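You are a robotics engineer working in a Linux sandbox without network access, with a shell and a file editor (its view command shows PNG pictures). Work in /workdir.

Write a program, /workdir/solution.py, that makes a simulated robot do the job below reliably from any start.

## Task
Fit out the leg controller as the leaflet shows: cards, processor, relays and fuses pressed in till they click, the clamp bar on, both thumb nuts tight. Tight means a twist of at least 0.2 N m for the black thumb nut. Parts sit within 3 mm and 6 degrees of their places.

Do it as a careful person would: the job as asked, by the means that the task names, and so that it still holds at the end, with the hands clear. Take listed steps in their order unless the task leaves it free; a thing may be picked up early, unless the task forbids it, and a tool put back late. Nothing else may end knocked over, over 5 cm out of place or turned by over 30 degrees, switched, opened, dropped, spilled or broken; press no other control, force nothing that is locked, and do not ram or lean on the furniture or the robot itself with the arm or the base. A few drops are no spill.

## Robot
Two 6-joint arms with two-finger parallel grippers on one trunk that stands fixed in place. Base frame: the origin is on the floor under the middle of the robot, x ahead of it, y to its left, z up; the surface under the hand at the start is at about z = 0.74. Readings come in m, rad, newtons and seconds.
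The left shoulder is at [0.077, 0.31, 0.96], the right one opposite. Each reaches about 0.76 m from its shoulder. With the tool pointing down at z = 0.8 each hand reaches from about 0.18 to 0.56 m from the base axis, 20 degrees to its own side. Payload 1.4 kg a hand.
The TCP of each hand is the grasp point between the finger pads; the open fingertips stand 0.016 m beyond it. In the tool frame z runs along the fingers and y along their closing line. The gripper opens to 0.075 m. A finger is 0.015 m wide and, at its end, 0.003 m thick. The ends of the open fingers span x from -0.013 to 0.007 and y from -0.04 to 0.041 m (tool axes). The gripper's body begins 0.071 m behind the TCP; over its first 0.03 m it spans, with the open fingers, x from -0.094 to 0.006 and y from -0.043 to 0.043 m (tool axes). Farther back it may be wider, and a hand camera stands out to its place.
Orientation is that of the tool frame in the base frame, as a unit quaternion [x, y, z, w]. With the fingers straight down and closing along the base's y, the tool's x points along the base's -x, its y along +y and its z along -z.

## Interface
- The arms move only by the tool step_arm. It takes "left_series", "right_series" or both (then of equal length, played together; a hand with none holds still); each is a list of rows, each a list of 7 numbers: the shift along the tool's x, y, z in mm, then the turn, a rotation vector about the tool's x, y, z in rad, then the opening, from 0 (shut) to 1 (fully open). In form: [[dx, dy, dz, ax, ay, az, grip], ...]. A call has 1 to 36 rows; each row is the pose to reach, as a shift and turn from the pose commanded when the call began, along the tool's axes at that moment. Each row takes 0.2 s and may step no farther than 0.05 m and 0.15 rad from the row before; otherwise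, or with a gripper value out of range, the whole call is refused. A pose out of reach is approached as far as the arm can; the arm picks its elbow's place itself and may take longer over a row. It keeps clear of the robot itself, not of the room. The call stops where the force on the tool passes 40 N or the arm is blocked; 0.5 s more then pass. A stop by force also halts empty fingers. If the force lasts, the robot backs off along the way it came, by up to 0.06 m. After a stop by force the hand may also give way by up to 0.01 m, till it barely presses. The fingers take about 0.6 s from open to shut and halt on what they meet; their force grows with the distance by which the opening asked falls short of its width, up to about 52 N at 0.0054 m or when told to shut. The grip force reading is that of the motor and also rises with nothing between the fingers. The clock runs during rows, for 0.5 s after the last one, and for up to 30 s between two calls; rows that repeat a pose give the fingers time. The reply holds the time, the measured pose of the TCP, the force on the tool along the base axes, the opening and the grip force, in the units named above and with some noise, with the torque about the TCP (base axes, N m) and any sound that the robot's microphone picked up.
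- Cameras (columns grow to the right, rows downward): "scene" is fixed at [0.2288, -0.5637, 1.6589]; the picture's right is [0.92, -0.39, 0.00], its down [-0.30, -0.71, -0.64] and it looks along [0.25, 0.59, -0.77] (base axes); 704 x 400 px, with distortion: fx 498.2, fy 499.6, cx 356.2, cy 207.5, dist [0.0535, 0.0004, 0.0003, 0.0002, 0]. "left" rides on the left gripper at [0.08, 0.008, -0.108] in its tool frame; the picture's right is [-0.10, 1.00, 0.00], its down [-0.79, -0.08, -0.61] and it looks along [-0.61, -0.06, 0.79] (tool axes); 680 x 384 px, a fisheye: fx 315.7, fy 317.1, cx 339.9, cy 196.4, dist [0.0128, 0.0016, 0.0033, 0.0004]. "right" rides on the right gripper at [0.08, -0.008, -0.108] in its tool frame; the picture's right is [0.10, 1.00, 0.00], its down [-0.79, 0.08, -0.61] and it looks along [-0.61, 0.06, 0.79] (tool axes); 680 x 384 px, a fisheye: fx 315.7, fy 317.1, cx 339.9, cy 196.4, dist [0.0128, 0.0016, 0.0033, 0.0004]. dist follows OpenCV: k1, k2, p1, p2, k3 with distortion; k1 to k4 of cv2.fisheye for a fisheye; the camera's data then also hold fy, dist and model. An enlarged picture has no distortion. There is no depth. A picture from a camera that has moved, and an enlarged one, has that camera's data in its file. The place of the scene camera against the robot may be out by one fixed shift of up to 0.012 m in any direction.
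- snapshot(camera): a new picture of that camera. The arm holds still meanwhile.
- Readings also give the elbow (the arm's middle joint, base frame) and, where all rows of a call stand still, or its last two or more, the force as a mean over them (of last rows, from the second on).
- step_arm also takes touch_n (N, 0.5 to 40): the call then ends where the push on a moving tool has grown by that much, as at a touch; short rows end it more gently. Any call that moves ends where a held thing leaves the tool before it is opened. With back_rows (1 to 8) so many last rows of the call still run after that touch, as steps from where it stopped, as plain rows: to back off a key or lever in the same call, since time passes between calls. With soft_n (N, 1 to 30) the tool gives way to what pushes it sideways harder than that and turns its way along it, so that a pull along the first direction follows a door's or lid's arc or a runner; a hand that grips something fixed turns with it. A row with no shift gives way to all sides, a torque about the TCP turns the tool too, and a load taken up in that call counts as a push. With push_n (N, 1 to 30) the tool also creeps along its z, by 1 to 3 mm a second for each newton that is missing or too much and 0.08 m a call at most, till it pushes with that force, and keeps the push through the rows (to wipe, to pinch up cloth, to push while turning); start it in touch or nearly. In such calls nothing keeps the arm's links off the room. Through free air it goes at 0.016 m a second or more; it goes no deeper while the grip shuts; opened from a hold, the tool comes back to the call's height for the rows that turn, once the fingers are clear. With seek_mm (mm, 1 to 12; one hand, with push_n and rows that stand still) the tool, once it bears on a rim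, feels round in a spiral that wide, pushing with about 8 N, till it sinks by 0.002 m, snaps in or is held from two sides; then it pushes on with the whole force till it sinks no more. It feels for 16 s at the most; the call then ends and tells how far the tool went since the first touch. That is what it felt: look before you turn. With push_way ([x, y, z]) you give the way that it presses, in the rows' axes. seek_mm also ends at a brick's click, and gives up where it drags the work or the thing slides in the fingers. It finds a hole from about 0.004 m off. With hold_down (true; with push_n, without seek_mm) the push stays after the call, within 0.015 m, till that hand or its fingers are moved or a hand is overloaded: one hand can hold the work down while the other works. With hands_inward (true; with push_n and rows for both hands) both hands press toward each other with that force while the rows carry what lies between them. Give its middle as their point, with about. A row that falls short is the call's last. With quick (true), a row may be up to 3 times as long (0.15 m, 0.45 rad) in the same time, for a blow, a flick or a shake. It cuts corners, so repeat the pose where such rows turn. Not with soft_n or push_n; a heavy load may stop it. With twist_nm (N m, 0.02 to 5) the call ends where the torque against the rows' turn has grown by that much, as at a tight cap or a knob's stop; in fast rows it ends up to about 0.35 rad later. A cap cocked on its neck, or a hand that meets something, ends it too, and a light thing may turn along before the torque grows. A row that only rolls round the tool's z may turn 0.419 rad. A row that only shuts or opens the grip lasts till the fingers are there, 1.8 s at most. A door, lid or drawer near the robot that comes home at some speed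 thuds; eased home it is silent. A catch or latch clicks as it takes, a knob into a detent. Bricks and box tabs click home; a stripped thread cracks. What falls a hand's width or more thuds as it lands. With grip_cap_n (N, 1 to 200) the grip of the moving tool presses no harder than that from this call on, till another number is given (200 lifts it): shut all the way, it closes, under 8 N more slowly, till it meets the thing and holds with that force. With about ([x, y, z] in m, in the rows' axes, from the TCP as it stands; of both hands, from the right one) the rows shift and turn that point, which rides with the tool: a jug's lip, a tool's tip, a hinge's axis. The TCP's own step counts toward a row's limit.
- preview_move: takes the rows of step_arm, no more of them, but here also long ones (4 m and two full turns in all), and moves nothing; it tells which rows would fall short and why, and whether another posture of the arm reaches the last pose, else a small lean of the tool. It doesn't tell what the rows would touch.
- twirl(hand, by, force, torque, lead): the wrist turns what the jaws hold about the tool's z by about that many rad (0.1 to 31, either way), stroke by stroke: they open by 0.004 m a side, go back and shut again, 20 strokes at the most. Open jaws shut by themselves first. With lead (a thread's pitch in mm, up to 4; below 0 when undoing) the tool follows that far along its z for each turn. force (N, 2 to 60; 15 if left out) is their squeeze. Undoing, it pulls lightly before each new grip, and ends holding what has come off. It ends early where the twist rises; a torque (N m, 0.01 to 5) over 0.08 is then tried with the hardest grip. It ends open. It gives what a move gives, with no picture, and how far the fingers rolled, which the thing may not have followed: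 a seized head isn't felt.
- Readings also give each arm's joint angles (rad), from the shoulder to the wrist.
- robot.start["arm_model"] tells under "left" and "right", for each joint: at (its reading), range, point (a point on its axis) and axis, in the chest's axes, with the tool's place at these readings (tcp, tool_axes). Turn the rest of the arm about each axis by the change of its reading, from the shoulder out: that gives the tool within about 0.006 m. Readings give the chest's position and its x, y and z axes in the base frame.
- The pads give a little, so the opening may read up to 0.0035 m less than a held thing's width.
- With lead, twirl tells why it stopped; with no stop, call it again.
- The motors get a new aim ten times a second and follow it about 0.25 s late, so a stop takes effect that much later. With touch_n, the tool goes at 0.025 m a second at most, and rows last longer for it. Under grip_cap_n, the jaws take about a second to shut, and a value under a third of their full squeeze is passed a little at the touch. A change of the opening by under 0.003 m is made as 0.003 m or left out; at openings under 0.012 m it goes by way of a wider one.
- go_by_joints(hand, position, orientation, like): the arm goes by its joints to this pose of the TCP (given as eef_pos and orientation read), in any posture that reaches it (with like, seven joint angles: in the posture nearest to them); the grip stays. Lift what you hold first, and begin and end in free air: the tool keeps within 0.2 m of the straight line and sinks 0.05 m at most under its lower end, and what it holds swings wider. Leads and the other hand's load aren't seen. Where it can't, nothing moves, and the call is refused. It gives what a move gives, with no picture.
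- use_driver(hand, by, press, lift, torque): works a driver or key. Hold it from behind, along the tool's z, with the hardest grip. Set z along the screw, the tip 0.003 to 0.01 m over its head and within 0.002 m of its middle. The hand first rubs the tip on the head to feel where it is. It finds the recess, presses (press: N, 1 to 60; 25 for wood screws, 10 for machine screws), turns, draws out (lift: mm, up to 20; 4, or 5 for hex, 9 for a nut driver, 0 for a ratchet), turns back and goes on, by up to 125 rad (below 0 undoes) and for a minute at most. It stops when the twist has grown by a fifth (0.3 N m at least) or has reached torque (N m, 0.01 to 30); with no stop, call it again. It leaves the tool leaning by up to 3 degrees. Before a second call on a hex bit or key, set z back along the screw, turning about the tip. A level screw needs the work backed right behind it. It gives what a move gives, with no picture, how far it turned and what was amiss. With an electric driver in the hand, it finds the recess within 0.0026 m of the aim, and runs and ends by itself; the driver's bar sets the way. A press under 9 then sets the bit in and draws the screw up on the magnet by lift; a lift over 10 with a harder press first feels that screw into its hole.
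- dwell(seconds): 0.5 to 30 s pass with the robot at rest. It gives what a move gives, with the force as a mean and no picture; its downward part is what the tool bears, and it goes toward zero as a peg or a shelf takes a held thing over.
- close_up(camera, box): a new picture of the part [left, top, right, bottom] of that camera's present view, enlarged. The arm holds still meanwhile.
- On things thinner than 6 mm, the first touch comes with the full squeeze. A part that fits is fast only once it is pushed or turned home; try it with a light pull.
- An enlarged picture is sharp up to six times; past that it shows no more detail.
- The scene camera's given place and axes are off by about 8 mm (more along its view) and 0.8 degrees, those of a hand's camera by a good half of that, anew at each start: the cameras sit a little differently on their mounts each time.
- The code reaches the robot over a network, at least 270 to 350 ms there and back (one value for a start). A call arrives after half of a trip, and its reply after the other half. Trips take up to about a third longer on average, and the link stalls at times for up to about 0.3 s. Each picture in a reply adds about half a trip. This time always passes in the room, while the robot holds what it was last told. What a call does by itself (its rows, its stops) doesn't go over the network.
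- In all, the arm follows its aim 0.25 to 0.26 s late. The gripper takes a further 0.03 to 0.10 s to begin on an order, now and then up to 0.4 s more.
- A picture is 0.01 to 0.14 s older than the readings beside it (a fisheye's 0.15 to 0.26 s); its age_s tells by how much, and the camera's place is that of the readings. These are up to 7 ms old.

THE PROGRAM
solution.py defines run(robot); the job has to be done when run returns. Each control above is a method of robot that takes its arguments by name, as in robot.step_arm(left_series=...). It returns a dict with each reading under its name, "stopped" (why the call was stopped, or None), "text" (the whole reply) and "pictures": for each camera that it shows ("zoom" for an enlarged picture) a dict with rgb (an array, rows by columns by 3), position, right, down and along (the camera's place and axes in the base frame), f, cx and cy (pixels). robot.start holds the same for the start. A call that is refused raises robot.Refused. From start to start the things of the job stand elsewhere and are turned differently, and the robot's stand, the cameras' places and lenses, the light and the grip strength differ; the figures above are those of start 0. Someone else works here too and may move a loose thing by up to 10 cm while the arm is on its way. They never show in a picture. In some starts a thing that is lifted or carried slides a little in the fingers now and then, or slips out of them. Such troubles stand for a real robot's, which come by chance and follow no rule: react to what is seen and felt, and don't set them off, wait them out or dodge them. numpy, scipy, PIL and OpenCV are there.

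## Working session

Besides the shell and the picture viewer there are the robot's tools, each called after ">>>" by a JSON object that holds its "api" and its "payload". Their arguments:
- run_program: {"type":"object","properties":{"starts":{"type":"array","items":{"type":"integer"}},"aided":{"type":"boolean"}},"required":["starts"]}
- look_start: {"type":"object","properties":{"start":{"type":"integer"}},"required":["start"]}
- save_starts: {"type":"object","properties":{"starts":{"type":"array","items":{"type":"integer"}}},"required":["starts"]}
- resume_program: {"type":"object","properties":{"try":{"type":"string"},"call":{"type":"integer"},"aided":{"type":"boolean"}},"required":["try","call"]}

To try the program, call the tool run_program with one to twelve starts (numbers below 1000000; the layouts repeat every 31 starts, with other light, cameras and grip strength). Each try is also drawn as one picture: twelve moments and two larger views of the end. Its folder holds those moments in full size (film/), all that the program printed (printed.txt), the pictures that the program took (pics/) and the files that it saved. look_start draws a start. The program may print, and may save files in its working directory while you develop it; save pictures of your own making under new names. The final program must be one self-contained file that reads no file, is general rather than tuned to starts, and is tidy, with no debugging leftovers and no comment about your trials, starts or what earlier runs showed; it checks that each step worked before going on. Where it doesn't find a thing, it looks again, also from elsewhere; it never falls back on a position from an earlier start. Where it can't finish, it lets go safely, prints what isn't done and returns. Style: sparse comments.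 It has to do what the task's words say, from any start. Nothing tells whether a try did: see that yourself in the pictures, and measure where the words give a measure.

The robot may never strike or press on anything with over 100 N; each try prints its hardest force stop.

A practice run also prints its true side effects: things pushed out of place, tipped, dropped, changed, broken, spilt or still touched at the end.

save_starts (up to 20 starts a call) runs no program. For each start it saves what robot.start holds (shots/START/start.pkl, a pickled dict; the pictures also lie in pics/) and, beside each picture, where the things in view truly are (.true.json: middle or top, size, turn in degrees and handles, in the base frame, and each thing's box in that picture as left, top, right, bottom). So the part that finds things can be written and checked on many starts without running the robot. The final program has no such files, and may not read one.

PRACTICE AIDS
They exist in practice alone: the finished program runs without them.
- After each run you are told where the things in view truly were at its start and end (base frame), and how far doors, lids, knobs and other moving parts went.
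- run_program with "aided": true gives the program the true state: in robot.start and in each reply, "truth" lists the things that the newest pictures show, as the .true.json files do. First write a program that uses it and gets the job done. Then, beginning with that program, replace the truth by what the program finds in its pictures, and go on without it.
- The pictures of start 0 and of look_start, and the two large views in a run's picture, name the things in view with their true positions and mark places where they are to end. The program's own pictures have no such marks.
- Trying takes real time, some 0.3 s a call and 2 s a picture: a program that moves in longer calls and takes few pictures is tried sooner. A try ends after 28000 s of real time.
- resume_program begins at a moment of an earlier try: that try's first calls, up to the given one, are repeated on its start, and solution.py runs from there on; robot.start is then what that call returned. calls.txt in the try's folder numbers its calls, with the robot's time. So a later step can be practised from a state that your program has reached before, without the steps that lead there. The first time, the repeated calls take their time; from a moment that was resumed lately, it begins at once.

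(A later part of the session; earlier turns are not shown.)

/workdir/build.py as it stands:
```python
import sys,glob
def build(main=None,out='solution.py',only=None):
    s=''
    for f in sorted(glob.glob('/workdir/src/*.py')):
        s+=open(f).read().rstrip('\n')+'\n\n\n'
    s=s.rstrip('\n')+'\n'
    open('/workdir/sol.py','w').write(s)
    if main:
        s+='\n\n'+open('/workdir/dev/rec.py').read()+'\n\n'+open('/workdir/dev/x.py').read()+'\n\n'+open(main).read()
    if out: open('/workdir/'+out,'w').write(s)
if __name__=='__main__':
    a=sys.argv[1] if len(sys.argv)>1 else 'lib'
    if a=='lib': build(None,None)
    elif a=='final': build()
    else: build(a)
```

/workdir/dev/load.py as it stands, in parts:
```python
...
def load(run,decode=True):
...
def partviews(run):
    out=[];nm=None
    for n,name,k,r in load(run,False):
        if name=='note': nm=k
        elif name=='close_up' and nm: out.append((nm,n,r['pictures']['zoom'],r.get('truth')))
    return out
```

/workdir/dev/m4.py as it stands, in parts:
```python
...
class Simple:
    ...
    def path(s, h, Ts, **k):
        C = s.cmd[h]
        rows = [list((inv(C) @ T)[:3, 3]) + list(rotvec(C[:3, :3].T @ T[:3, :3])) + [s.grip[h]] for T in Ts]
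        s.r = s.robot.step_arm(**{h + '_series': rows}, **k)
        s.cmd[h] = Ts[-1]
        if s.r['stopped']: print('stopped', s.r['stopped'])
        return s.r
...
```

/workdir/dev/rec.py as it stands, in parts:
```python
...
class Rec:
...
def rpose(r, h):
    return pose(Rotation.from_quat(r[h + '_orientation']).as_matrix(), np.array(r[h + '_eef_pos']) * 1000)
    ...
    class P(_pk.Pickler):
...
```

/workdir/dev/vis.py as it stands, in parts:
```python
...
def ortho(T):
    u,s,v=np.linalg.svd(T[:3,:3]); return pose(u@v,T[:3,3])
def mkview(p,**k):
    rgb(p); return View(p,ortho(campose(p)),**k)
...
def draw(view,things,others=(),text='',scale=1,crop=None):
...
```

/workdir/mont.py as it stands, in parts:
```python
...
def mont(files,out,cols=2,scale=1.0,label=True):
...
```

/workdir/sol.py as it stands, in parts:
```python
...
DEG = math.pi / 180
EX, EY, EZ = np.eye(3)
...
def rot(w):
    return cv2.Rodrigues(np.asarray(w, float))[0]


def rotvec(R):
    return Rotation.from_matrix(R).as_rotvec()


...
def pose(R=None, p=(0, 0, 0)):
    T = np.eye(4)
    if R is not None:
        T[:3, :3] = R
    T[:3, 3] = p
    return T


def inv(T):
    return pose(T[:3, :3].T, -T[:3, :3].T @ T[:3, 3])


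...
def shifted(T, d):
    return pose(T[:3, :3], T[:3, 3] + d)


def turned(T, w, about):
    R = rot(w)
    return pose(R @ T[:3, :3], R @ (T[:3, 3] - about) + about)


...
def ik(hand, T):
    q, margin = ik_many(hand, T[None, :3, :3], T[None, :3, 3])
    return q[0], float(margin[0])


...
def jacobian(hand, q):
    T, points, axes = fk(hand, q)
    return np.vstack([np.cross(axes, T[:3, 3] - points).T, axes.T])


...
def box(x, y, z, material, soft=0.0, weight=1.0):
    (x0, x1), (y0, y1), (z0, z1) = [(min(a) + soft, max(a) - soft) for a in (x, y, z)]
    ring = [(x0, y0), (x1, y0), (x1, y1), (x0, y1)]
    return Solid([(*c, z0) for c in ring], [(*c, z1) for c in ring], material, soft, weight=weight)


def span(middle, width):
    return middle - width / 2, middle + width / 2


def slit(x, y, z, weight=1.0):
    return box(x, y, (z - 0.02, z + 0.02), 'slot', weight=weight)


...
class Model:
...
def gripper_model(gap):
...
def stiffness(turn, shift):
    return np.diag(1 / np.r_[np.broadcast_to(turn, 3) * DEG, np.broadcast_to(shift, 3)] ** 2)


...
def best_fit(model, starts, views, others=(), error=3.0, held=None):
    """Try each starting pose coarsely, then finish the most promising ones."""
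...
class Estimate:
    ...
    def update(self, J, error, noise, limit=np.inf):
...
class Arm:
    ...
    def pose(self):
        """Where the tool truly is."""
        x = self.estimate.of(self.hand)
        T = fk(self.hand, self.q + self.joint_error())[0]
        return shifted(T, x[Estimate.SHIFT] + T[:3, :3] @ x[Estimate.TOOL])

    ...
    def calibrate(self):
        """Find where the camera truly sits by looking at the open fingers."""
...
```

>>> {"api": "resume_program", "payload": {"try": "014_start18", "call": 25, "aided": true}}

```text
start 18: the program ran to its end; ended at 87 s after 26 calls; force stops 0; side effects: none; picture: runs/016_start18/film.png
truly, at the start (base frame, m): leg controller chassis middle [0.52, 0.05, 0.785], turned -90.0 degrees; orange clamp bar middle [0.538, 0.33, 0.763], turned -90.0 degrees; purple motor card middle [0.472, 0.411, 0.775], turned -90.0 degrees; purple motor card middle [0.472, 0.355, 0.775], turned -90.0 degrees; purple motor card middle [0.472, 0.299, 0.775], turned -90.0 degrees; purple motor card middle [0.49, 0.206, 0.754], turned -81.0 degrees; yellow blade fuse middle [0.526, -0.346, 0.755], turned -5.0 degrees; green blade fuse middle [0.44, -0.111, 0.755], turned 158.0 degrees; orange blade fuse middle [0.606, -0.226, 0.755], turned 12.0 degrees; red blade fuse middle [0.435, -0.178, 0.755], turned 118.0 degrees; blue power relay middle [0.589, -0.345, 0.762], turned -83.0 degrees; blue power relay middle [0.564, -0.277, 0.762], turned 1.0 degrees; red processor module middle [0.491, -0.088, 0.753], turned 80.0 degrees; black thumb nut middle [0.42, 0.449, 0.749], turned 160.0 degrees; black thumb nut middle [0.592, 0.247, 0.758], turned -105.0 degrees; motor card board middle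 [0.53, 0.33, 0.753], turned -90.0 degrees
truly, at the end (base frame, m): leg controller chassis middle [0.52, 0.05, 0.785], turned -90.0 degrees; orange clamp bar middle [0.538, 0.33, 0.763], turned -90.0 degrees; purple motor card middle [0.472, 0.411, 0.775], turned -90.0 degrees; purple motor card middle [0.562, 0.102, 0.787], turned -90.0 degrees; purple motor card middle [0.472, 0.299, 0.775], turned -90.0 degrees; purple motor card middle [0.49, 0.206, 0.754], turned -82.0 degrees; yellow blade fuse middle [0.526, -0.346, 0.755], turned -5.0 degrees; green blade fuse middle [0.44, -0.111, 0.755], turned 158.0 degrees; orange blade fuse middle [0.606, -0.226, 0.755], turned 12.0 degrees; red blade fuse middle [0.435, -0.178, 0.755], turned 118.0 degrees; blue power relay middle [0.589, -0.345, 0.762], turned -83.0 degrees; blue power relay middle [0.564, -0.277, 0.762], turned 1.0 degrees; red processor module middle [0.491, -0.088, 0.753], turned 80.0 degrees; black thumb nut middle [0.42, 0.449, 0.749], turned 160.0 degrees; black thumb nut middle [0.592, 0.247, 0.758], turned -105.0 degrees; controller leaflet middle [0.801, 0.151, 0.873], turned -94.0 degrees
land [-0.3 -1.7  7.2 -0.1  0.2  0. ]
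drag [ 0.1 -0.6  6.5 -1.3  0.5  0. ]
   >> None []
-5 [ 0.  -0.2  5.5  0.4 -0.   0. ] F [ 6.  -2.7  3.4] [0.03, 0.1, 0.04] dq [ 0.   1.5 -0.7 -0.9  0.   0. ]
   >> None []
-15 [ 0.   0.1  5.2  0.6 -0.1  0. ] F [-5.7  1.9  4.7] [0.07, 0.05, 0.04] dq [-0.   2.1  0.3 -1.7 -0.1  0.1]
   >> None []
-25 [ 0.   0.5  3.8  0.6 -0.1  0. ] F [ 2.7 -1.1  9.8] [0.12, 0.15, 0.07] dq [ 0.1  2.2  2.  -3.5 -0.1  0. ]
   >> None []
-35 [ 0.   0.6  3.2  1.  -0.2 -0. ] F [-0.8  0.  12.2] [0.15, 0.19, 0.05] dq [ 0.   3.4  1.8 -4.3 -0.1 -0. ]
   >> None ['heard: snap']
-45 [ 0.   0.3  0.   0.9 -0.3 -0. ] F [-2.9  1.  12.6] [0.18, 0.32, 0.07] dq [ 0.1  4.3  1.5 -4.8 -0.2 -0. ]
   >> None []
-55 [ 0.   0.6 -0.1  1.  -0.2  0. ] F [-2.7  0.9 16.6] [0.21, 0.44, 0.06] dq [ 0.   4.8  2.8 -6.7 -0.1  0. ]
   >> None []
-65 [ 0.   0.2  0.1  0.8 -0.2 -0. ] F [-5.1  2.1 18.8] [0.19, 0.56, 0.07] dq [ 0.1  5.9  2.9 -7.8 -0.2 -0. ]
   >> None []
-75 [ 0.   0.6 -0.2  0.8 -0.2  0. ] F [-3.4  1.  22.4] [0.26, 0.67, 0.07] dq [ 0.1  6.8  3.4 -9.3 -0.1 -0. ]
[ 0.   0.6 -0.2  0.4 -0.1  0.1] [-8.1  3.6 -1.6]
[ 0.   0.7 -0.4] [0.1 0.  0. ] [519.3  49.6 740. ] [  0.    0.  -89.5]
```

```bash
cd /workdir; export OMP_NUM_THREADS=1 OPENBLAS_NUM_THREADS=1; cat > dev/kq.py <<'E'
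from dev.vis import *
import glob
X=[];Y=[]
for run in sys.argv[1:]:
    L=load(run,False); h='left'; aim=None
    for n,name,k,r in L:
        if name=='start': aim=None
        if name=='step_arm' and 'left_series' in k:
            rd=rpose(r,h); q=ik(h,rd)[0]
            F=np.r_[np.array(r.get(h+'_mean force',r[h+'_contact_force']))/1000,r[h+'_wrist_torque']]
            tau=jacobian(h,q).T@F
            print(n,np.round(tau,2),np.round(np.array(r['left_joint angles']),3), k['left_series'][-1][:3])
E
python3 -m dev.kq 016_start18; grep -n "snap" -B12 -A3 runs/016_start18/calls.txt | tail -40; python3 - <<'E'
import sys; sys.path.insert(0,'/workdir')
from dev.load import *
for n,name,k,r in load('016_start18',False):
    if 'snap' in r.get('text',''): print(r['text'], r.keys())
E
```

```text
1 [-0.48 -0.76 -1.66 -1.82 -0.12 -0.13] [0.38 1.19 0.   0.61 1.05 1.67 0.42] [1.574040734350092, 0.9517324189891525, 2.4626374443417944]
2 [ 0.36 -1.59 -1.62 -1.11  0.1  -0.08] [0.38 1.17 0.   0.67 1.02 1.67 0.42] [3.739687414656146, 0.6302897319350009, 12.23764293062527]
4 [-0.09  0.4   1.56  2.19 -0.03  0.11] [0.38 1.27 0.   0.47 1.13 1.67 0.42] [-8.691687131731442, -1.461883674148865, 3.166337846123156]
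6 [-0.11 -2.64 -2.52 -1.59 -0.05 -0.17] [0.38 1.16 0.   0.7  0.99 1.67 0.42] [8.628679354880887, 2.581799889771439, 3.585665563614839]
8 [-0.17 -1.51  0.26  1.35 -0.02  0.07] [0.38 1.15 0.   0.73 0.96 1.67 0.42] [5.921234033274345, 1.335815605404271, 9.097231789230364]
10 [ 0.03 -5.39 -3.36 -0.85  0.05 -0.1 ] [0.38 1.15 0.   0.73 0.96 1.67 0.42] [3.614254858691538, 1.0116469316266574, 10.281911527916805]
12 [-0.11 -6.08 -3.07 -0.02  0.01 -0.02] [0.38 1.14 0.   0.76 0.93 1.67 0.41] [3.3861962238029264, -0.21293980075163432, 9.952152530857234]
14 [-0.03 -5.78 -2.43  0.65  0.01  0.01] [0.38 1.14 0.   0.77 0.92 1.67 0.41] [3.1474799648437966, 0.3572842452745064, 9.840393665783722]
16 [-0.01 -7.8  -3.51  0.58 -0.    0.02] [0.38 1.14 0.   0.77 0.92 1.67 0.41] [3.7259382930312768, 0.2986065894368295, 10.162888989836006]
18 [ 0.09 -8.46 -3.33  1.26 -0.04  0.05] [0.38 1.14 0.   0.78 0.91 1.67 0.41] [3.279599737230683, 0.42308012499746894, 10.039346162326524]
20 [ -0.15 -10.53  -4.77   0.74  -0.09   0.01] [0.38 1.14 0.   0.79 0.9  1.67 0.41] [3.4347531126215927, 0.38860942948414134, 10.389743883587585]
22 [0.22 2.17 2.75 2.15 0.11 0.15] [0.38 1.14 0.   0.76 0.94 1.67 0.41] [-24.22089138188676, -4.054621370132637, -69.63725346188971]
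24 [-0.05  1.11  1.8   1.63  0.03  0.13] [0.38 1.16 0.   0.72 0.95 1.67 0.41] [0.0, 0.0, 0.0]
25 [-0.1   1.13  1.59  1.49 -0.03  0.09] [0.38 1.16 0.   0.59 1.07 1.67 0.41] [-11.92744547969312, -1.6218480690754191, -31.629425359511856]
clock: 66.8
left_eef_pos: [0.5666, 0.0948, 0.804]
left_orientation: [-0.024, 0.986, -0.017, 0.161]
left_contact_force: [-2.6, 0.2, 12.1]
left_mean force: [-2.88, 0.97, 12.57]
left_wrist_torque: [0.18, 0.32, 0.07]
left_finger_gap: 0.0086
left_grasp_force: 59.8
left_joint angles: [0.382, 1.138, 0.0, 0.771, 0.92, 1.667, 0.415]
left_elbow: [0.3011, 0.203, 1.071]
right_eef_pos: [0.2526, -0.4754, 0.964]
right_orientation: [0.002, 1.0, -0.007, 0.001]
right_contact_force: [-0.4, 0.0, -0.6]
right_mean force: [0.14, -0.17, 0.01]
right_wrist_torque: [0.0, 0.0, 0.0]
right_finger_gap: 0.0749
right_grasp_force: 0.0
right_joint angles: [-0.632, 0.079, 0.0, 1.806, 1.246, 1.581, -0.628]
right_elbow: [0.0932, -0.3239, 1.223]
left joints allow a turn about the tool's z of: [2.443, -1.571]
chest position: [-0.0004, -0.0, 0.96]
chest axes: [[1.0, 0.0, 0.0003], [0.0, 1.0, 0.0], [-0.0003, 0.0, 1.0]]
heard: snap dict_keys(['stopped', 'text', 'clock', 'left_eef_pos', 'left_orientation', 'left_contact_force', 'left_mean force', 'left_wrist_torque', 'left_finger_gap', 'left_grasp_force', 'left_joint angles', 'left_elbow', 'right_eef_pos', 'right_orientation', 'right_contact_force', 'right_mean force', 'right_wrist_torque', 'right_finger_gap', 'right_grasp_force', 'right_joint angles', 'right_elbow', "left joints allow a turn about the tool's z of", 'chest position', 'chest axes', 'heard', 'truth', 'pictures'])
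```

View /workdir/tmp/nut.png

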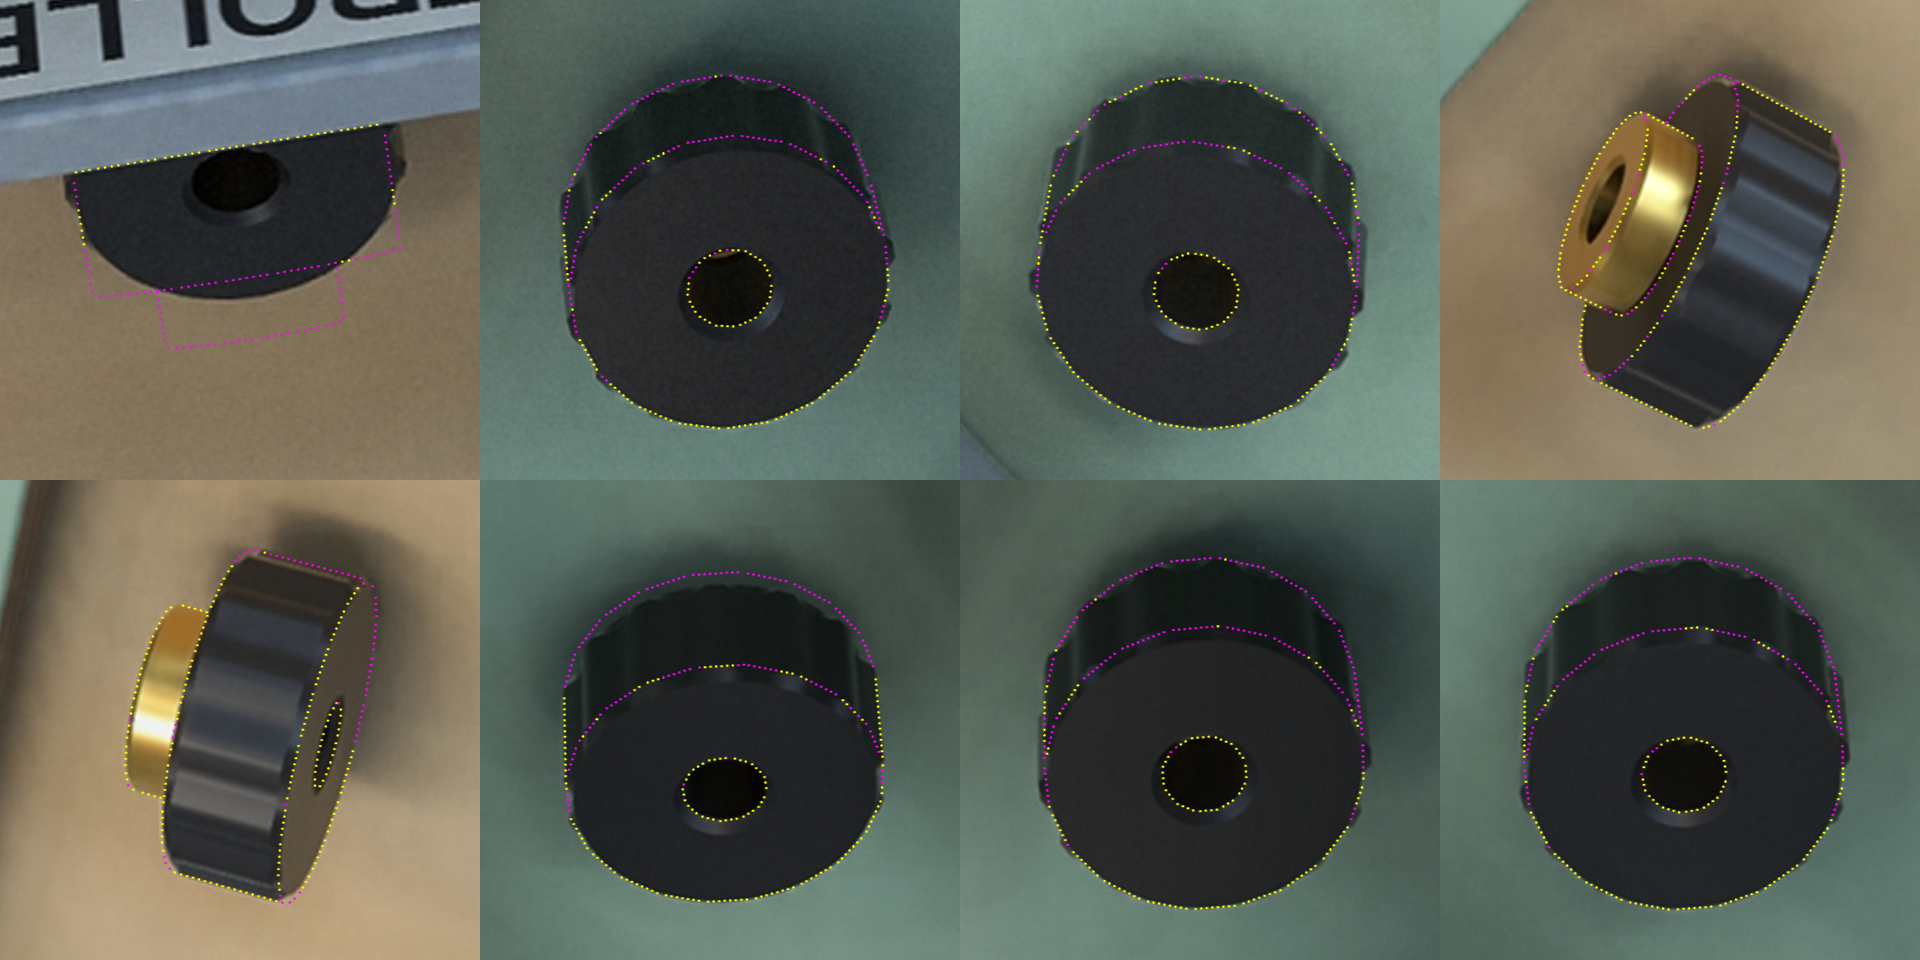

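```bash
cd /workdir; export OMP_NUM_THREADS=1 OPENBLAS_NUM_THREADS=1; cat dev/cal_parts.py; cat dev/m2.py | head -60; python3 - <<'E'
from dev.load import *
for run in ('005_start0','005_start18','006_start8','006_start12'):
    print(run,[(nm if isinstance(nm,str) else nm,n) for nm,n,p,t in partviews(run)])
E
```

```text
from dev.vis import *
import time
def G(P): return type('o',(),P)
def card(P):
    g=G(P)
    S=[box(span(0,g.t),span(0,g.w),(g.fh,g.top),'purple'),box((g.fx0,g.fx1),span(0,g.fw),(0,g.fh),'purple'),
       box(span(0,g.tt),(g.a0,g.a1),(-g.tl,0),'gold'),box(span(0,g.tt),(g.b0,g.b1),(-g.tl,0),'gold'),
       box((g.t/2,g.hb),span(g.hy,6*g.hp+g.hf),(g.hz0,g.hz1),'metal')]
    S+=[box((g.hb,g.hx),span(g.hy+g.hp*i,g.hf),(g.hz0,g.hz1),'metal') for i in range(-3,4)]
    S+=[rod((y,g.cz),g.cr,(g.t/2,g.cx),'black',axis=0,sides=12) for y in (g.c1,g.c2)]
    S+=[box((-g.kx,-g.t/2),span(y,w),span(z,w),'black') for y,z,w in [(g.k0y,g.k0z,g.k0w),(g.k1y,g.k1z,g.k1w),(g.k2y,g.k2z,g.k2w),(g.k3y,g.k3z,g.k3w)]]
    return Model(S)
def fuse(P,c='red'):
    g=G(P)
    return Model([box(span(0,g.t),span(0,g.w),(0,g.c0+2),c,g.r),box(span(0,g.ct),span(0,g.cw),(g.c0,g.top),c,g.cr)]+[box(span(0,g.bt),span(s*g.by,g.bw),(-g.bl,0),'metal') for s in(-1,1)])
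def relay(P):
    g=G(P)
    return Model([box(span(0,g.t),span(0,g.w),(0,g.top),'blue',g.r)]+[box(span(t*g.bx,g.bt),span(s*g.by,g.bw),(-g.bl,0),'metal') for s in(-1,1) for t in(-1,1)])
def proc(P):
    g=G(P)
    S=[box(span(0,g.w),span(0,g.l),(g.z0,g.z1),'red'),box(span(-11,g.hw),(g.ha,g.hb),(0,g.z0),'black'),box(span(11,g.hw),(g.ha,g.hc),(0,g.z0),'black'),
       box(span(0,g.uw),(g.u0,g.u1),(g.z1,g.uz),'metal',.8),box(span(0,g.sw),span(g.sy,6*g.sp+g.sf),(g.z1,g.sb),'black')]
    S+=[box(span(0,g.sw),span(g.sy+g.sp*i,g.sf),(g.sb,g.sz),'black') for i in range(-3,4)]
    S+=[box(span(-11,.6),(g.ha+1,g.hb-1),(-g.pl,0),'gold',weight=.3),box(span(11,.6),(g.ha+1,g.hc-1),(-g.pl,0),'gold',weight=.3)]
    return Model(S)
def nut(P):
    g=G(P)
    return Model([rod((0,0),g.r,(g.z0,g.top),'black',sides=20),rod((0,0),g.br,(0,g.z0),'gold'),rod((0,0),g.hr,(g.top-.02,g.top+.02),'slot',sides=12)])
PP=dict(
card=(card,dict(t=1.6,w=44,top=38,fh=3,fx0=-4,fx1=7,fw=44,tt=1.4,a0=-19,a1=-7,b0=-3,b1=19,tl=8,hb=2.5,hy=0,hp=4.8,hf=1.3,hz0=13,hz1=35,hx=9,cz=8.5,cr=3,cx=7,c1=-12,c2=-3.5,kx=2,k0y=0,k0z=20,k0w=10,k1y=14,k1z=9,k1w=5,k2y=-13,k2z=10,k2w=5,k3y=-13,k3z=29,k3w=4.5),['purple','gold'],['top','w']),
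fuse=(fuse,dict(t=8,w=28,h=18,r=.7,ct=9,cw=29,c0=18,top=21,cr=.6,bt=.8,by=8.2,bw=8,bl=11),['red'],['cw','r','cr','bt','h']),
relay=(relay,dict(t=22,w=28,top=25,r=1.2,bx=6,bt=.8,by=8,bw=6.3,bl=10),['blue'],['w']),
proc=(proc,dict(w=28,l=54,z0=2.5,z1=4.1,hw=2.5,ha=-24,hb=14,hc=24,uw=8,u0=-27,u1=-19.5,uz=7.2,sw=18,sy=7,sp=3.9,sf=1.4,sb=6,sz=17,pl=6),['red','black'],['l','z0']),
nut=(nut,dict(r=12.7,z0=4,top=15,br=7,hr=3.2),['black','gold'],['top']))
if __name__=='__main__':
  kind=sys.argv[1]; build,P,cols,fixed=PP[kind]
  try: P.update(pickle.load(open(f'tmp/{kind}.pk','rb')))
  except Exception: pass
  items=[];ms={}
  for run in ['005_start0','005_start18','006_start8','006_start12']:
    tr=load(run,False)
    truth=tr[0][3]['truth'] if run<'006' else [r for n,name,k,r in tr if name=='snapshot'][0]['truth']
    for nm,n,p,_ in partviews(run):
        if kind not in nm or 'board' in nm: continue
        if kind=='fuse' and 'red' not in nm and 'green' not in nm: continue
        c=nm.split()[0]
        if c not in ms: ms[c]=build(P,c) if kind=='fuse' else build(P)
        m=ms[c]; cc=[c] if kind=='fuse' else cols
        v=mkview(p); pt=np.array(truth[int(''.join(x for x in nm if x.isdigit()))]['centre'])*1000
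        uv,z=v.project(pt)
        mk=cv2.morphologyEx(np.uint8(v.mask(cc[0])>.5),cv2.MORPH_CLOSE,np.ones((15,15)))
        N,lb,st,ce=cv2.connectedComponentsWithStats(mk)
        ok=[i for i in range(1,N) if st[i,4]>2000]
        if not ok: continue
        i=min(ok,key=lambda i:norm(ce[i]-uv)); pt=v.T[:3,3]+v.rays(st[i,:2]+st[i,2:4]/2)*z
        t=time.time(); gs=guesses(m,cc,v,pt,reach=9); t1=time.time()
        fs=[fit_pose(m,g,[v],error=5,count=200) for g in gs]; sc=[f.quality*overlap(m,f.T,cc[0],v)[0] for f in fs]
        b=int(np.argmax(sc)); f=fs[b]
        print(run,n,b,np.sort(sc)[::-1][:3],round(f.quality,2),round(t1-t,2),round(time.time()-t1,2),'tilt',round(math.acos(f.T[2,2])/DEG),'depth',round(v.project(f.centre)[1]-z))
        if kind=='fuse' and c=='green':
            v.levels=[np.ascontiguousarray(v.levels[0][...,[1,0,2]])]; v.levels[0][...,1]=np.minimum(v.levels[0][...,1],v.levels[0][...,2]);continue
        if sc[b]>float(sys.argv[2]): items.append([v,f.T,[]])
  calibrate(build,P,items,free=[k for k in P if k not in fixed],iters=10,error0=int(sys.argv[3]))
  pickle.dump(P,open(f'tmp/{kind}.pk','wb'))
  m=build(P); ims=[]
  for v,T,_ in items[::max(1,len(items)//8)][:8]:
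      uv,z=v.project(apply(T,m.centre)); h=m.radius*v.f/z
      ims.append(draw(v,[(m,T)],scale=240/h,crop=[*(uv-h),*(uv+h)]))
  mont(ims,'tmp/a.png',4)
DOWN = np.diag([-1., 1, -1])
class Simple:
    def __init__(s, robot):
        s.robot = robot; s.r = robot.start
        s.cmd = {h: rpose(s.r, h) for h in ARM_BASE}
        s.grip = {h: min(1., s.r[h + '_finger_gap'] / .075) for h in ARM_BASE}
        s.cam = {}
        for h in ARM_BASE:
            s.cam[h] = pose(np.array([[.098 * (1 if h == 'right' else -1), -.787, -.609], [.995, .078 * (1 if h == 'right' else -1), .06 * (1 if h == 'right' else -1)], [0, -.612, .791]]), [80, -8 * (1 if h == 'right' else -1), -108])
    def path(s, h, Ts, **k):
        C = s.cmd[h]
        rows = [list((inv(C) @ T)[:3, 3]) + list(rotvec(C[:3, :3].T @ T[:3, :3])) + [s.grip[h]] for T in Ts]
        s.r = s.robot.step_arm(**{h + '_series': rows}, **k)
        s.cmd[h] = Ts[-1]
        if s.r['stopped']: print('stopped', s.r['stopped'])
        return s.r
    def go(s, h, T, grip=None, step=30, **k):
        if grip is not None: s.grip[h] = grip
        C = s.cmd[h]
        n = int(max(norm(T[:3, 3] - C[:3, 3]) / step, angle(T[:3, :3], C[:3, :3]) / .12)) + 1
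        return s.path(h, [between(C, T, (i + 1) / n) for i in range(n)], **k)
    def joint(s, h, T):
        q0, q1 = ik(h, s.cmd[h])[0], ik(h, T)[0]
        Ts = [fk(h, q0 + (q1 - q0) * t)[0] for t in np.linspace(0, 1, 200)]
        out = [s.cmd[h]]
        for t in Ts:
            if norm(t[:3, 3] - out[-1][:3, 3]) > 30 or angle(t[:3, :3], out[-1][:3, :3]) > .11: out.append(t)
        out = out[1:] + [T]
        for i in range(0, len(out), 36): s.path(h, out[i:i + 36])
    def zoom(s, h, target, half=60):
        C = rpose(s.r, h) @ s.cam[h]
        v = apply(inv(C), target); th = math.atan2(math.hypot(v[0], v[1]), v[2])
        uv = np.array([340, 196.4]) + 316 * th * unit(v[:2])
        uv = np.clip(uv, half, [680 - half, 384 - half])
        return s.robot.close_up(camera=h, box=[int(uv[0] - half), int(uv[1] - half), int(uv[0] + half), int(uv[1] + half)])
    def viewpose(s, h, target, d, az, el, off=20):
        """camera at direction az, el from target"""
        back = np.array([math.cos(az) * math.cos(el), math.sin(az) * math.cos(el), math.sin(el)])
        best = None
        ray = s.cam[h][:3, :3] @ np.array([0, -math.sin(off * DEG), math.cos(off * DEG)])
        A = frame(ray, EY)
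        for a in np.arange(0, 360, 10) * DEG:
            R = frame(-back, np.array([.3, .9, .1])) @ rot(EZ * a) @ A.T
            T = pose(R, target + back * d - R @ s.cam[h][:3, 3])
            q, m = ik(h, T)
            pts = apply(T, [[0, 40, 16], [0, -40, 16], [-94, 50, -71], [-94, -50, -71], [100, 20, -108], [100, -20, -108], [-90, 0, -240]])
            if m > .06 and pts[:, 2].min() > 845 and pts[:, 0].max() < 640:
                sc = min(m, .3) - .3 * abs(q[5])
                if best is None or sc > best[0]: best = sc, T
def run(robot):
    robot = Rec(robot); S = Simple(robot)
    park = {h: pose(DOWN @ rot(EZ * sg * .8), [230, sg * 480, 980]) for h, sg in (('left', 1), ('right', -1))}
    for h in park: S.joint(h, park[h])
    r = robot.snapshot(camera='scene')
    T = {t['name'] + str(i): np.array(t['centre']) * 1000 for i, t in enumerate(r['truth'])}
    for h in park:
        for g in (1, .5, 0, 1):
            S.go(h, park[h], g)
            robot.close_up(camera=h, box=[150, 4, 530, 384])
005_start0 [('orange clamp bar1', 68), ('orange clamp bar1', 70), ('orange clamp bar1', 72), ('purple motor card2', 74), ('purple motor card2', 76), ('purple motor card2', 78), ('purple motor card3', 80), ('purple motor card3', 82), ('purple motor card3', 84), ('purple motor card4', 86), ('purple motor card4', 88), ('purple motor card4', 90), ('purple motor card5', 92), ('purple motor card5', 94), ('purple motor card5', 96), ('yellow blade fuse6', 98), ('green blade fuse7', 100), ('green blade fuse7', 102), ('green blade fuse7', 104), ('orange blade fuse8', 106), ('red blade fuse9', 108), ('red blade fuse9', 110), ('red blade fuse9', 112), ('blue power relay10', 114), ('blue power relay11', 116), ('red processor module12', 118), ('red processor module12', 120), ('red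 processor module12', 122), ('black thumb nut13', 124), ('black thumb nut14', 126), ('black thumb nut14', 128), ('black thumb nut14', 130)]
005_start18 [('orange clamp bar1', 65), ('orange clamp bar1', 67), ('orange clamp bar1', 69), ('purple motor card2', 71), ('purple motor card2', 73), ('purple motor card2', 75), ('purple motor card3', 77), ('purple motor card3', 79), ('purple motor card3', 81), ('purple motor card4', 83), ('purple motor card4', 85), ('purple motor card4', 87), ('purple motor card5', 89), ('purple motor card5', 91), ('purple motor card5', 93), ('yellow blade fuse6', 95), ('yellow blade fuse6', 97), ('yellow blade fuse6', 99), ('green blade fuse7', 101), ('green blade fuse7', 103), ('green blade fuse7', 105), ('orange blade fuse8', 107), ('red blade fuse9', 109), ('red blade fuse9', 111), ('red blade fuse9', 113), ('blue power relay10', 115), ('blue power relay10', 117), ('blue power relay10', 119), ('blue power relay11', 121), ('blue power relay11', 123), ('blue power relay11', 125), ('red processor module12', 127), ('red processor module12', 129), ('red processor module12', 131), ('black thumb nut13', 133), ('black thumb nut14', 135), ('black thumb nut14', 137)]
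006_start8 [('orange clamp bar1', 21), ('orange clamp bar1', 23), ('orange clamp bar1', 25), ('orange clamp bar1', 27), ('purple motor card4', 29), ('purple motor card4', 31), ('purple motor card4', 33), ('purple motor card4', 35), ('blue power relay10', 37), ('blue power relay10', 39), ('blue power relay10', 41), ('blue power relay10', 43), ('blue power relay11', 45), ('blue power relay11', 47), ('red processor module12', 49), ('red processor module12', 51), ('red processor module12', 53), ('red processor module12', 55), ('black thumb nut13', 57), ('black thumb nut13', 59), ('black thumb nut13', 61), ('black thumb nut14', 63), ('black thumb nut14', 65), ('black thumb nut14', 67), ('black thumb nut14', 69), ('board', 73), ('board', 75), ('board', 77), ('board', 79), ('board', 82), ('board', 84), ('board', 86), ('board', 88)]
006_start12 [('orange clamp bar1', 21), ('orange clamp bar1', 23), ('orange clamp bar1', 25), ('orange clamp bar1', 27), ('purple motor card4', 29), ('purple motor card5', 31), ('purple motor card5', 33), ('purple motor card5', 35), ('purple motor card5', 37), ('blue power relay10', 39), ('blue power relay10', 41), ('blue power relay10', 43), ('blue power relay10', 45), ('blue power relay11', 47), ('blue power relay11', 49), ('blue power relay11', 51), ('blue power relay11', 53), ('red processor module12', 55), ('red processor module12', 57), ('red processor module12', 59), ('red processor module12', 61), ('black thumb nut13', 63), ('black thumb nut14', 65), ('board', 69), ('board', 71), ('board', 73), ('board', 75), ('board', 78), ('board', 80), ('board', 82), ('board', 84)]
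```

```bash
cd /workdir; export OMP_NUM_THREADS=1 OPENBLAS_NUM_THREADS=1; python3 -m dev.show 006_start8 4 480 73 75 77 79 82 84 86 88 21 23 25 27
```

```text
(no output)
```

View /workdir/tmp/a.png

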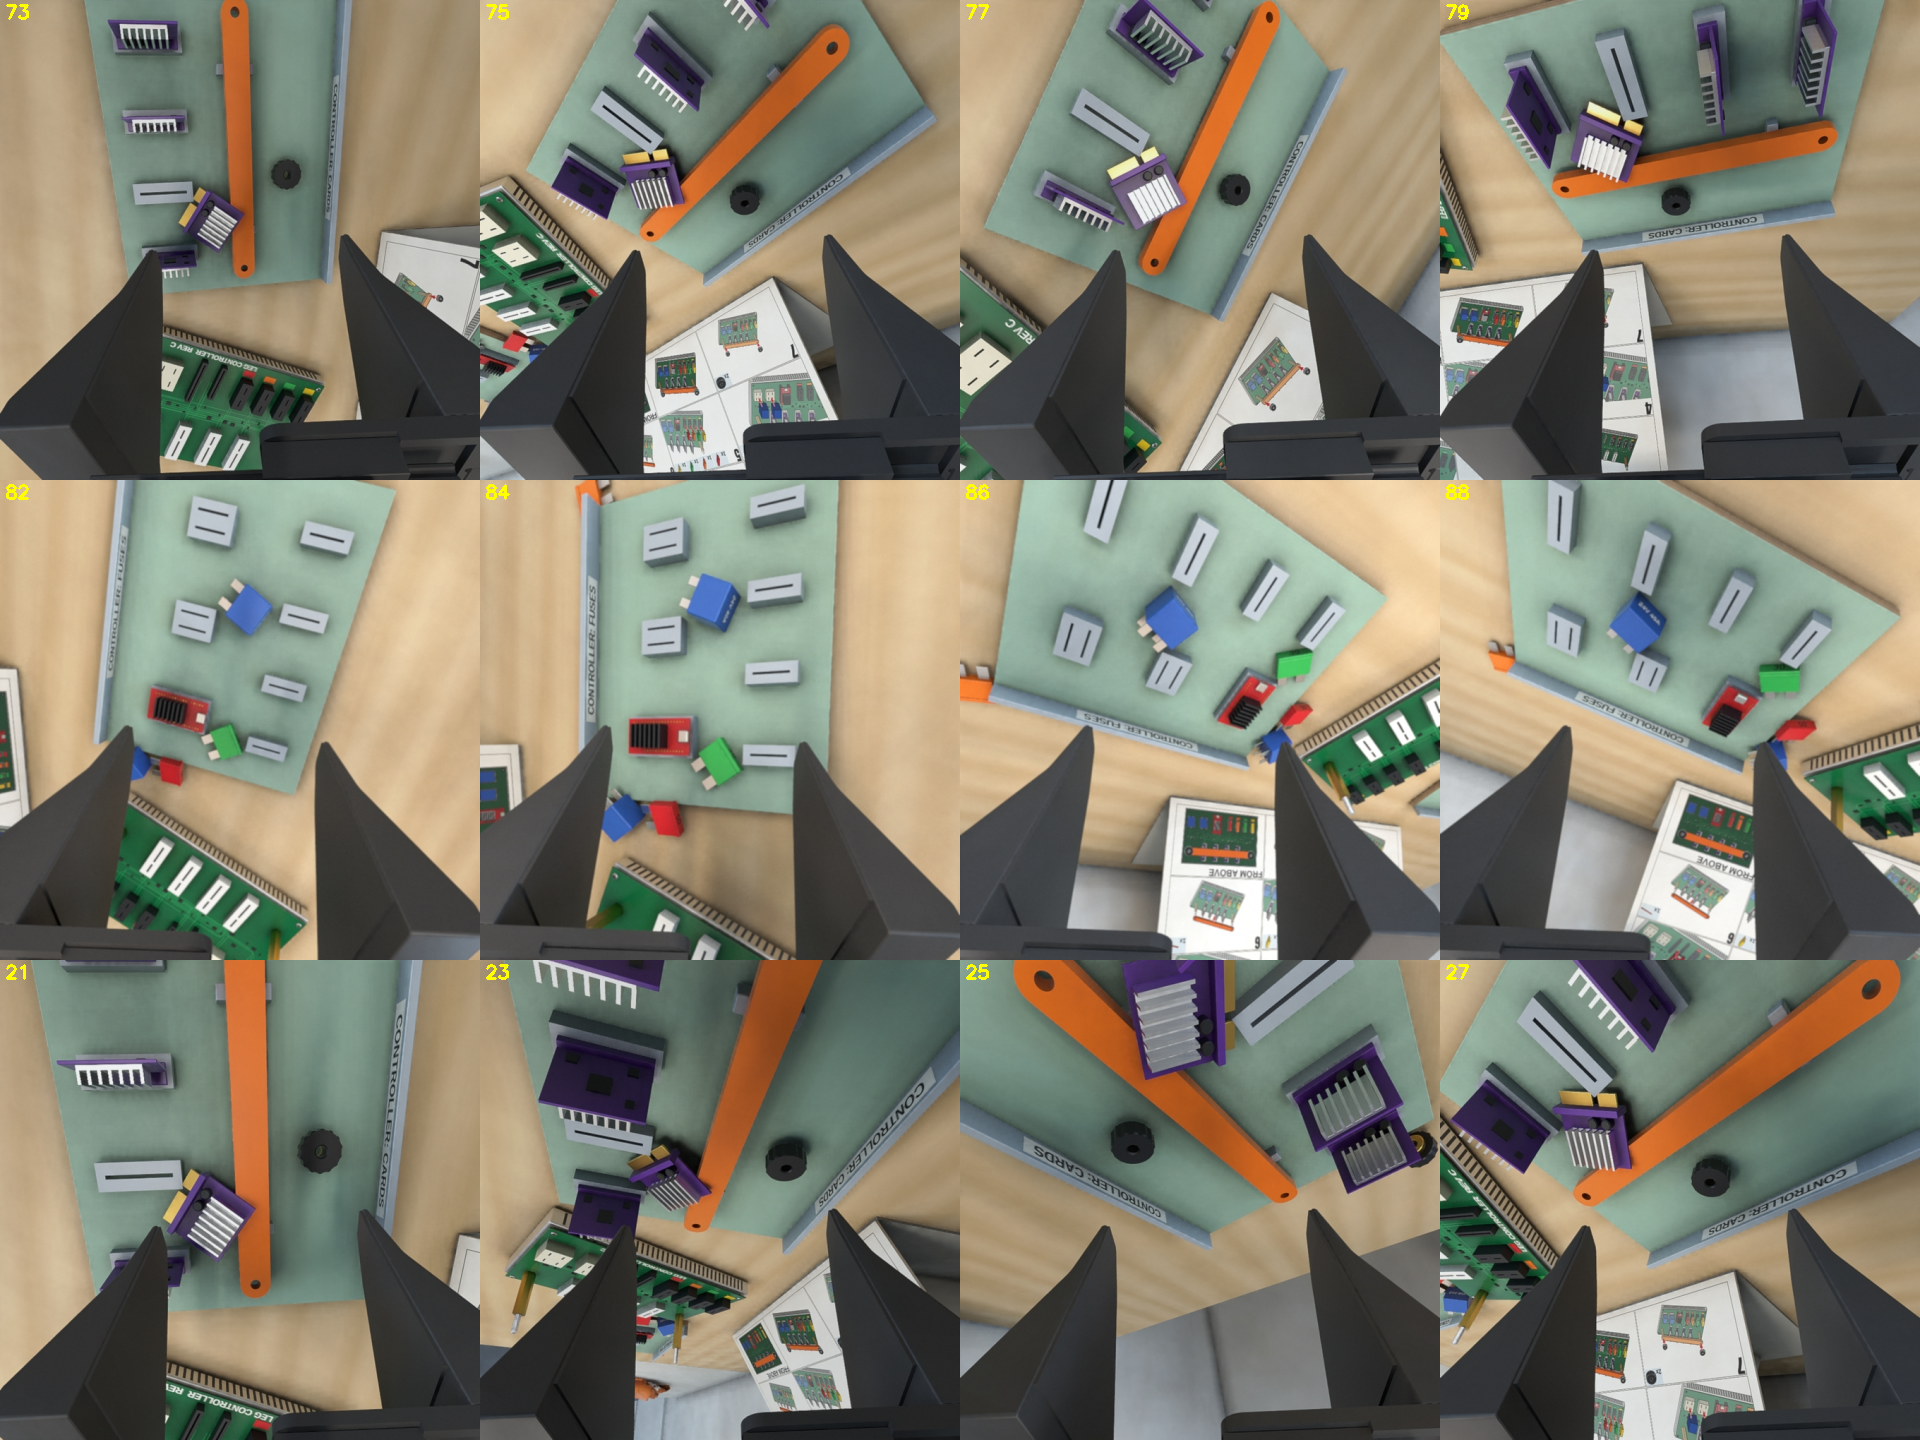

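```bash
cd /workdir; export OMP_NUM_THREADS=1 OPENBLAS_NUM_THREADS=1; python3 build.py; cat > dev/cal_board.py <<'E'
from dev.vis import *
def G(P): return type('o',(),P)
def base(g): return [box(span(0,g.w),span(0,g.d),(0,g.z),'mat'),box(span(0,g.w),(g.l0,g.l1),(g.z,g.lz),'grey')]
def cb(P):
    g=G(P);S=base(g)
    for i in range(4):
        x=(i-1.5)*g.p
        S+=[box(span(x,g.hw),span(g.hy,g.hl),(g.z,g.hz),'grey'),slit(span(x,g.sw),span(g.hy,g.sl),g.hz)]
    S+=[box(span(s*g.rx,g.rw),span(g.ry,g.rl),(g.z,g.rz),'grey') for s in(-1,1)]
    return Model(S)
def fb(P):
    g=G(P);S=base(g)
    for i in range(4):
        x=(i-1.5)*g.p
        S+=[box(span(x,g.hw),span(g.hy,g.hl),(g.z,g.hz),'grey'),slit(span(x,g.sw),span(g.hy,g.sl),g.hz)]
    for x in(g.r0,g.r1):
        S+=[box(span(x,g.rw),span(g.ry,g.rl),(g.z,g.rz),'grey')]+[slit(span(x+s*6,g.sw),span(g.ry,g.rs),g.rz) for s in(-1,1)]
    S+=[box(span(g.px,g.pw),span(g.py,g.pl),(g.z,g.pz),'grey')]
    return Model(S)
B=dict(w=250,d=200,z=11,l0=96,l1=100,lz=27,p=56)
PP=dict(cb=(cb,dict(B,hw=16,hy=-58,hl=52,hz=19.5,sw=2.4,sl=40,rx=70,rw=10,ry=8,rl=28,rz=19)),
fb=(fb,dict(B,hw=15,hy=-62,hl=38,hz=22,sw=1.8,sl=26,r0=0,r1=70,rw=28,ry=24,rl=32,rz=21,rs=24,px=-72,pw=30,py=25,pl=54,pz=19)))
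if __name__=='__main__':
  kind=sys.argv[1]; build,P=PP[kind]
  try: P.update(pickle.load(open(f'tmp/{kind}.pk','rb')))
  except Exception: pass
  items=[];m=build(P)
  for run in ['006_start8','006_start12']:
    tr=load(run,False); truth=[t for n,name,k,r in tr for t in r.get('truth') or []]
    t=[t for t in truth if ('card board' if kind=='cb' else 'relay board') in t['name']][0]
    T=pose(rot(EZ*t['yaw']*DEG),[t['centre'][0]*1000,t['centre'][1]*1000,740]);print(t)
    pv=[p for nm,n,p,_ in partviews(run) if nm=='board']; pv=pv[:4] if kind=='cb' else pv[4:]
    for p in pv:
        v=mkview(p); h='left' if kind=='cb' else 'right'
        s=1 if h=='right' else -1
        cam=pose(np.array([[.098*s,-.787,-.609],[.995,.078*s,.06*s],[0,-.612,.791]]),[80,-8*s,-108])
        v.screens=[(gripper_model(75.),inv(ortho(cam)))]
        f=best_fit(m,[turned(shifted(T,[x,y,0]),EZ*a*DEG,T[:3,3]) for x in(-20,0,20) for y in(-20,0,20) for a in(-4,4)],[v],error=16,held=stiffness(3,15))
        print(f.quality,(inv(T)@f.T)[:3,3],rotvec((inv(T)@f.T)[:3,:3])/DEG); items.append([v,f.T,[]])
  if len(sys.argv)>2:
    calibrate(build,P,items,free=[k for k in P if k not in('w','z')],iters=12,error0=int(sys.argv[2]),count=2500)
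    pickle.dump(P,open(f'tmp/{kind}.pk','wb'))
  m=build(P)
  mont([draw(v,[(m,T)]) for v,T,_ in items[:6]],'tmp/a.png',3)
E
python3 -m dev.cal_board fb
```

```text
{'name': 'fuse and relay board', 'centre': [0.53, -0.23, 0.753], 'size': [0.25, 0.2, 0.027], 'yaw': -90.0, 'tilt': 0, 'foot_top_z': [0.74, 0.767]}
0.4720672264470759 [-3.29 11.03 15.19] [ 0.48 -1.81  2.06]
0.46605708809936897 [-9.83 10.24 19.88] [ 0.13 -2.02  2.62]
0.4976969496648938 [13.7   3.77  5.39] [ 0.07 -2.66  1.25]
0.40722464110891443 [ 9.29  6.35 12.91] [-0.27 -3.02  0.83]
{'name': 'fuse and relay board', 'centre': [0.53, -0.18, 0.753], 'size': [0.25, 0.2, 0.027], 'yaw': -90.0, 'tilt': 0, 'foot_top_z': [0.74, 0.767]}
0.5340596673589245 [-9.95 -5.69 -1.23] [-0.53  0.25  2.29]
0.5092285996489816 [-10.53  -8.49  -3.88] [-1.09  0.45  2.  ]
0.4798342711637633 [-10.5    2.89   1.77] [1.48 0.21 2.38]
0.4434772500573731 [-13.71   5.82   1.39] [-0.4  -0.16  2.36]
```

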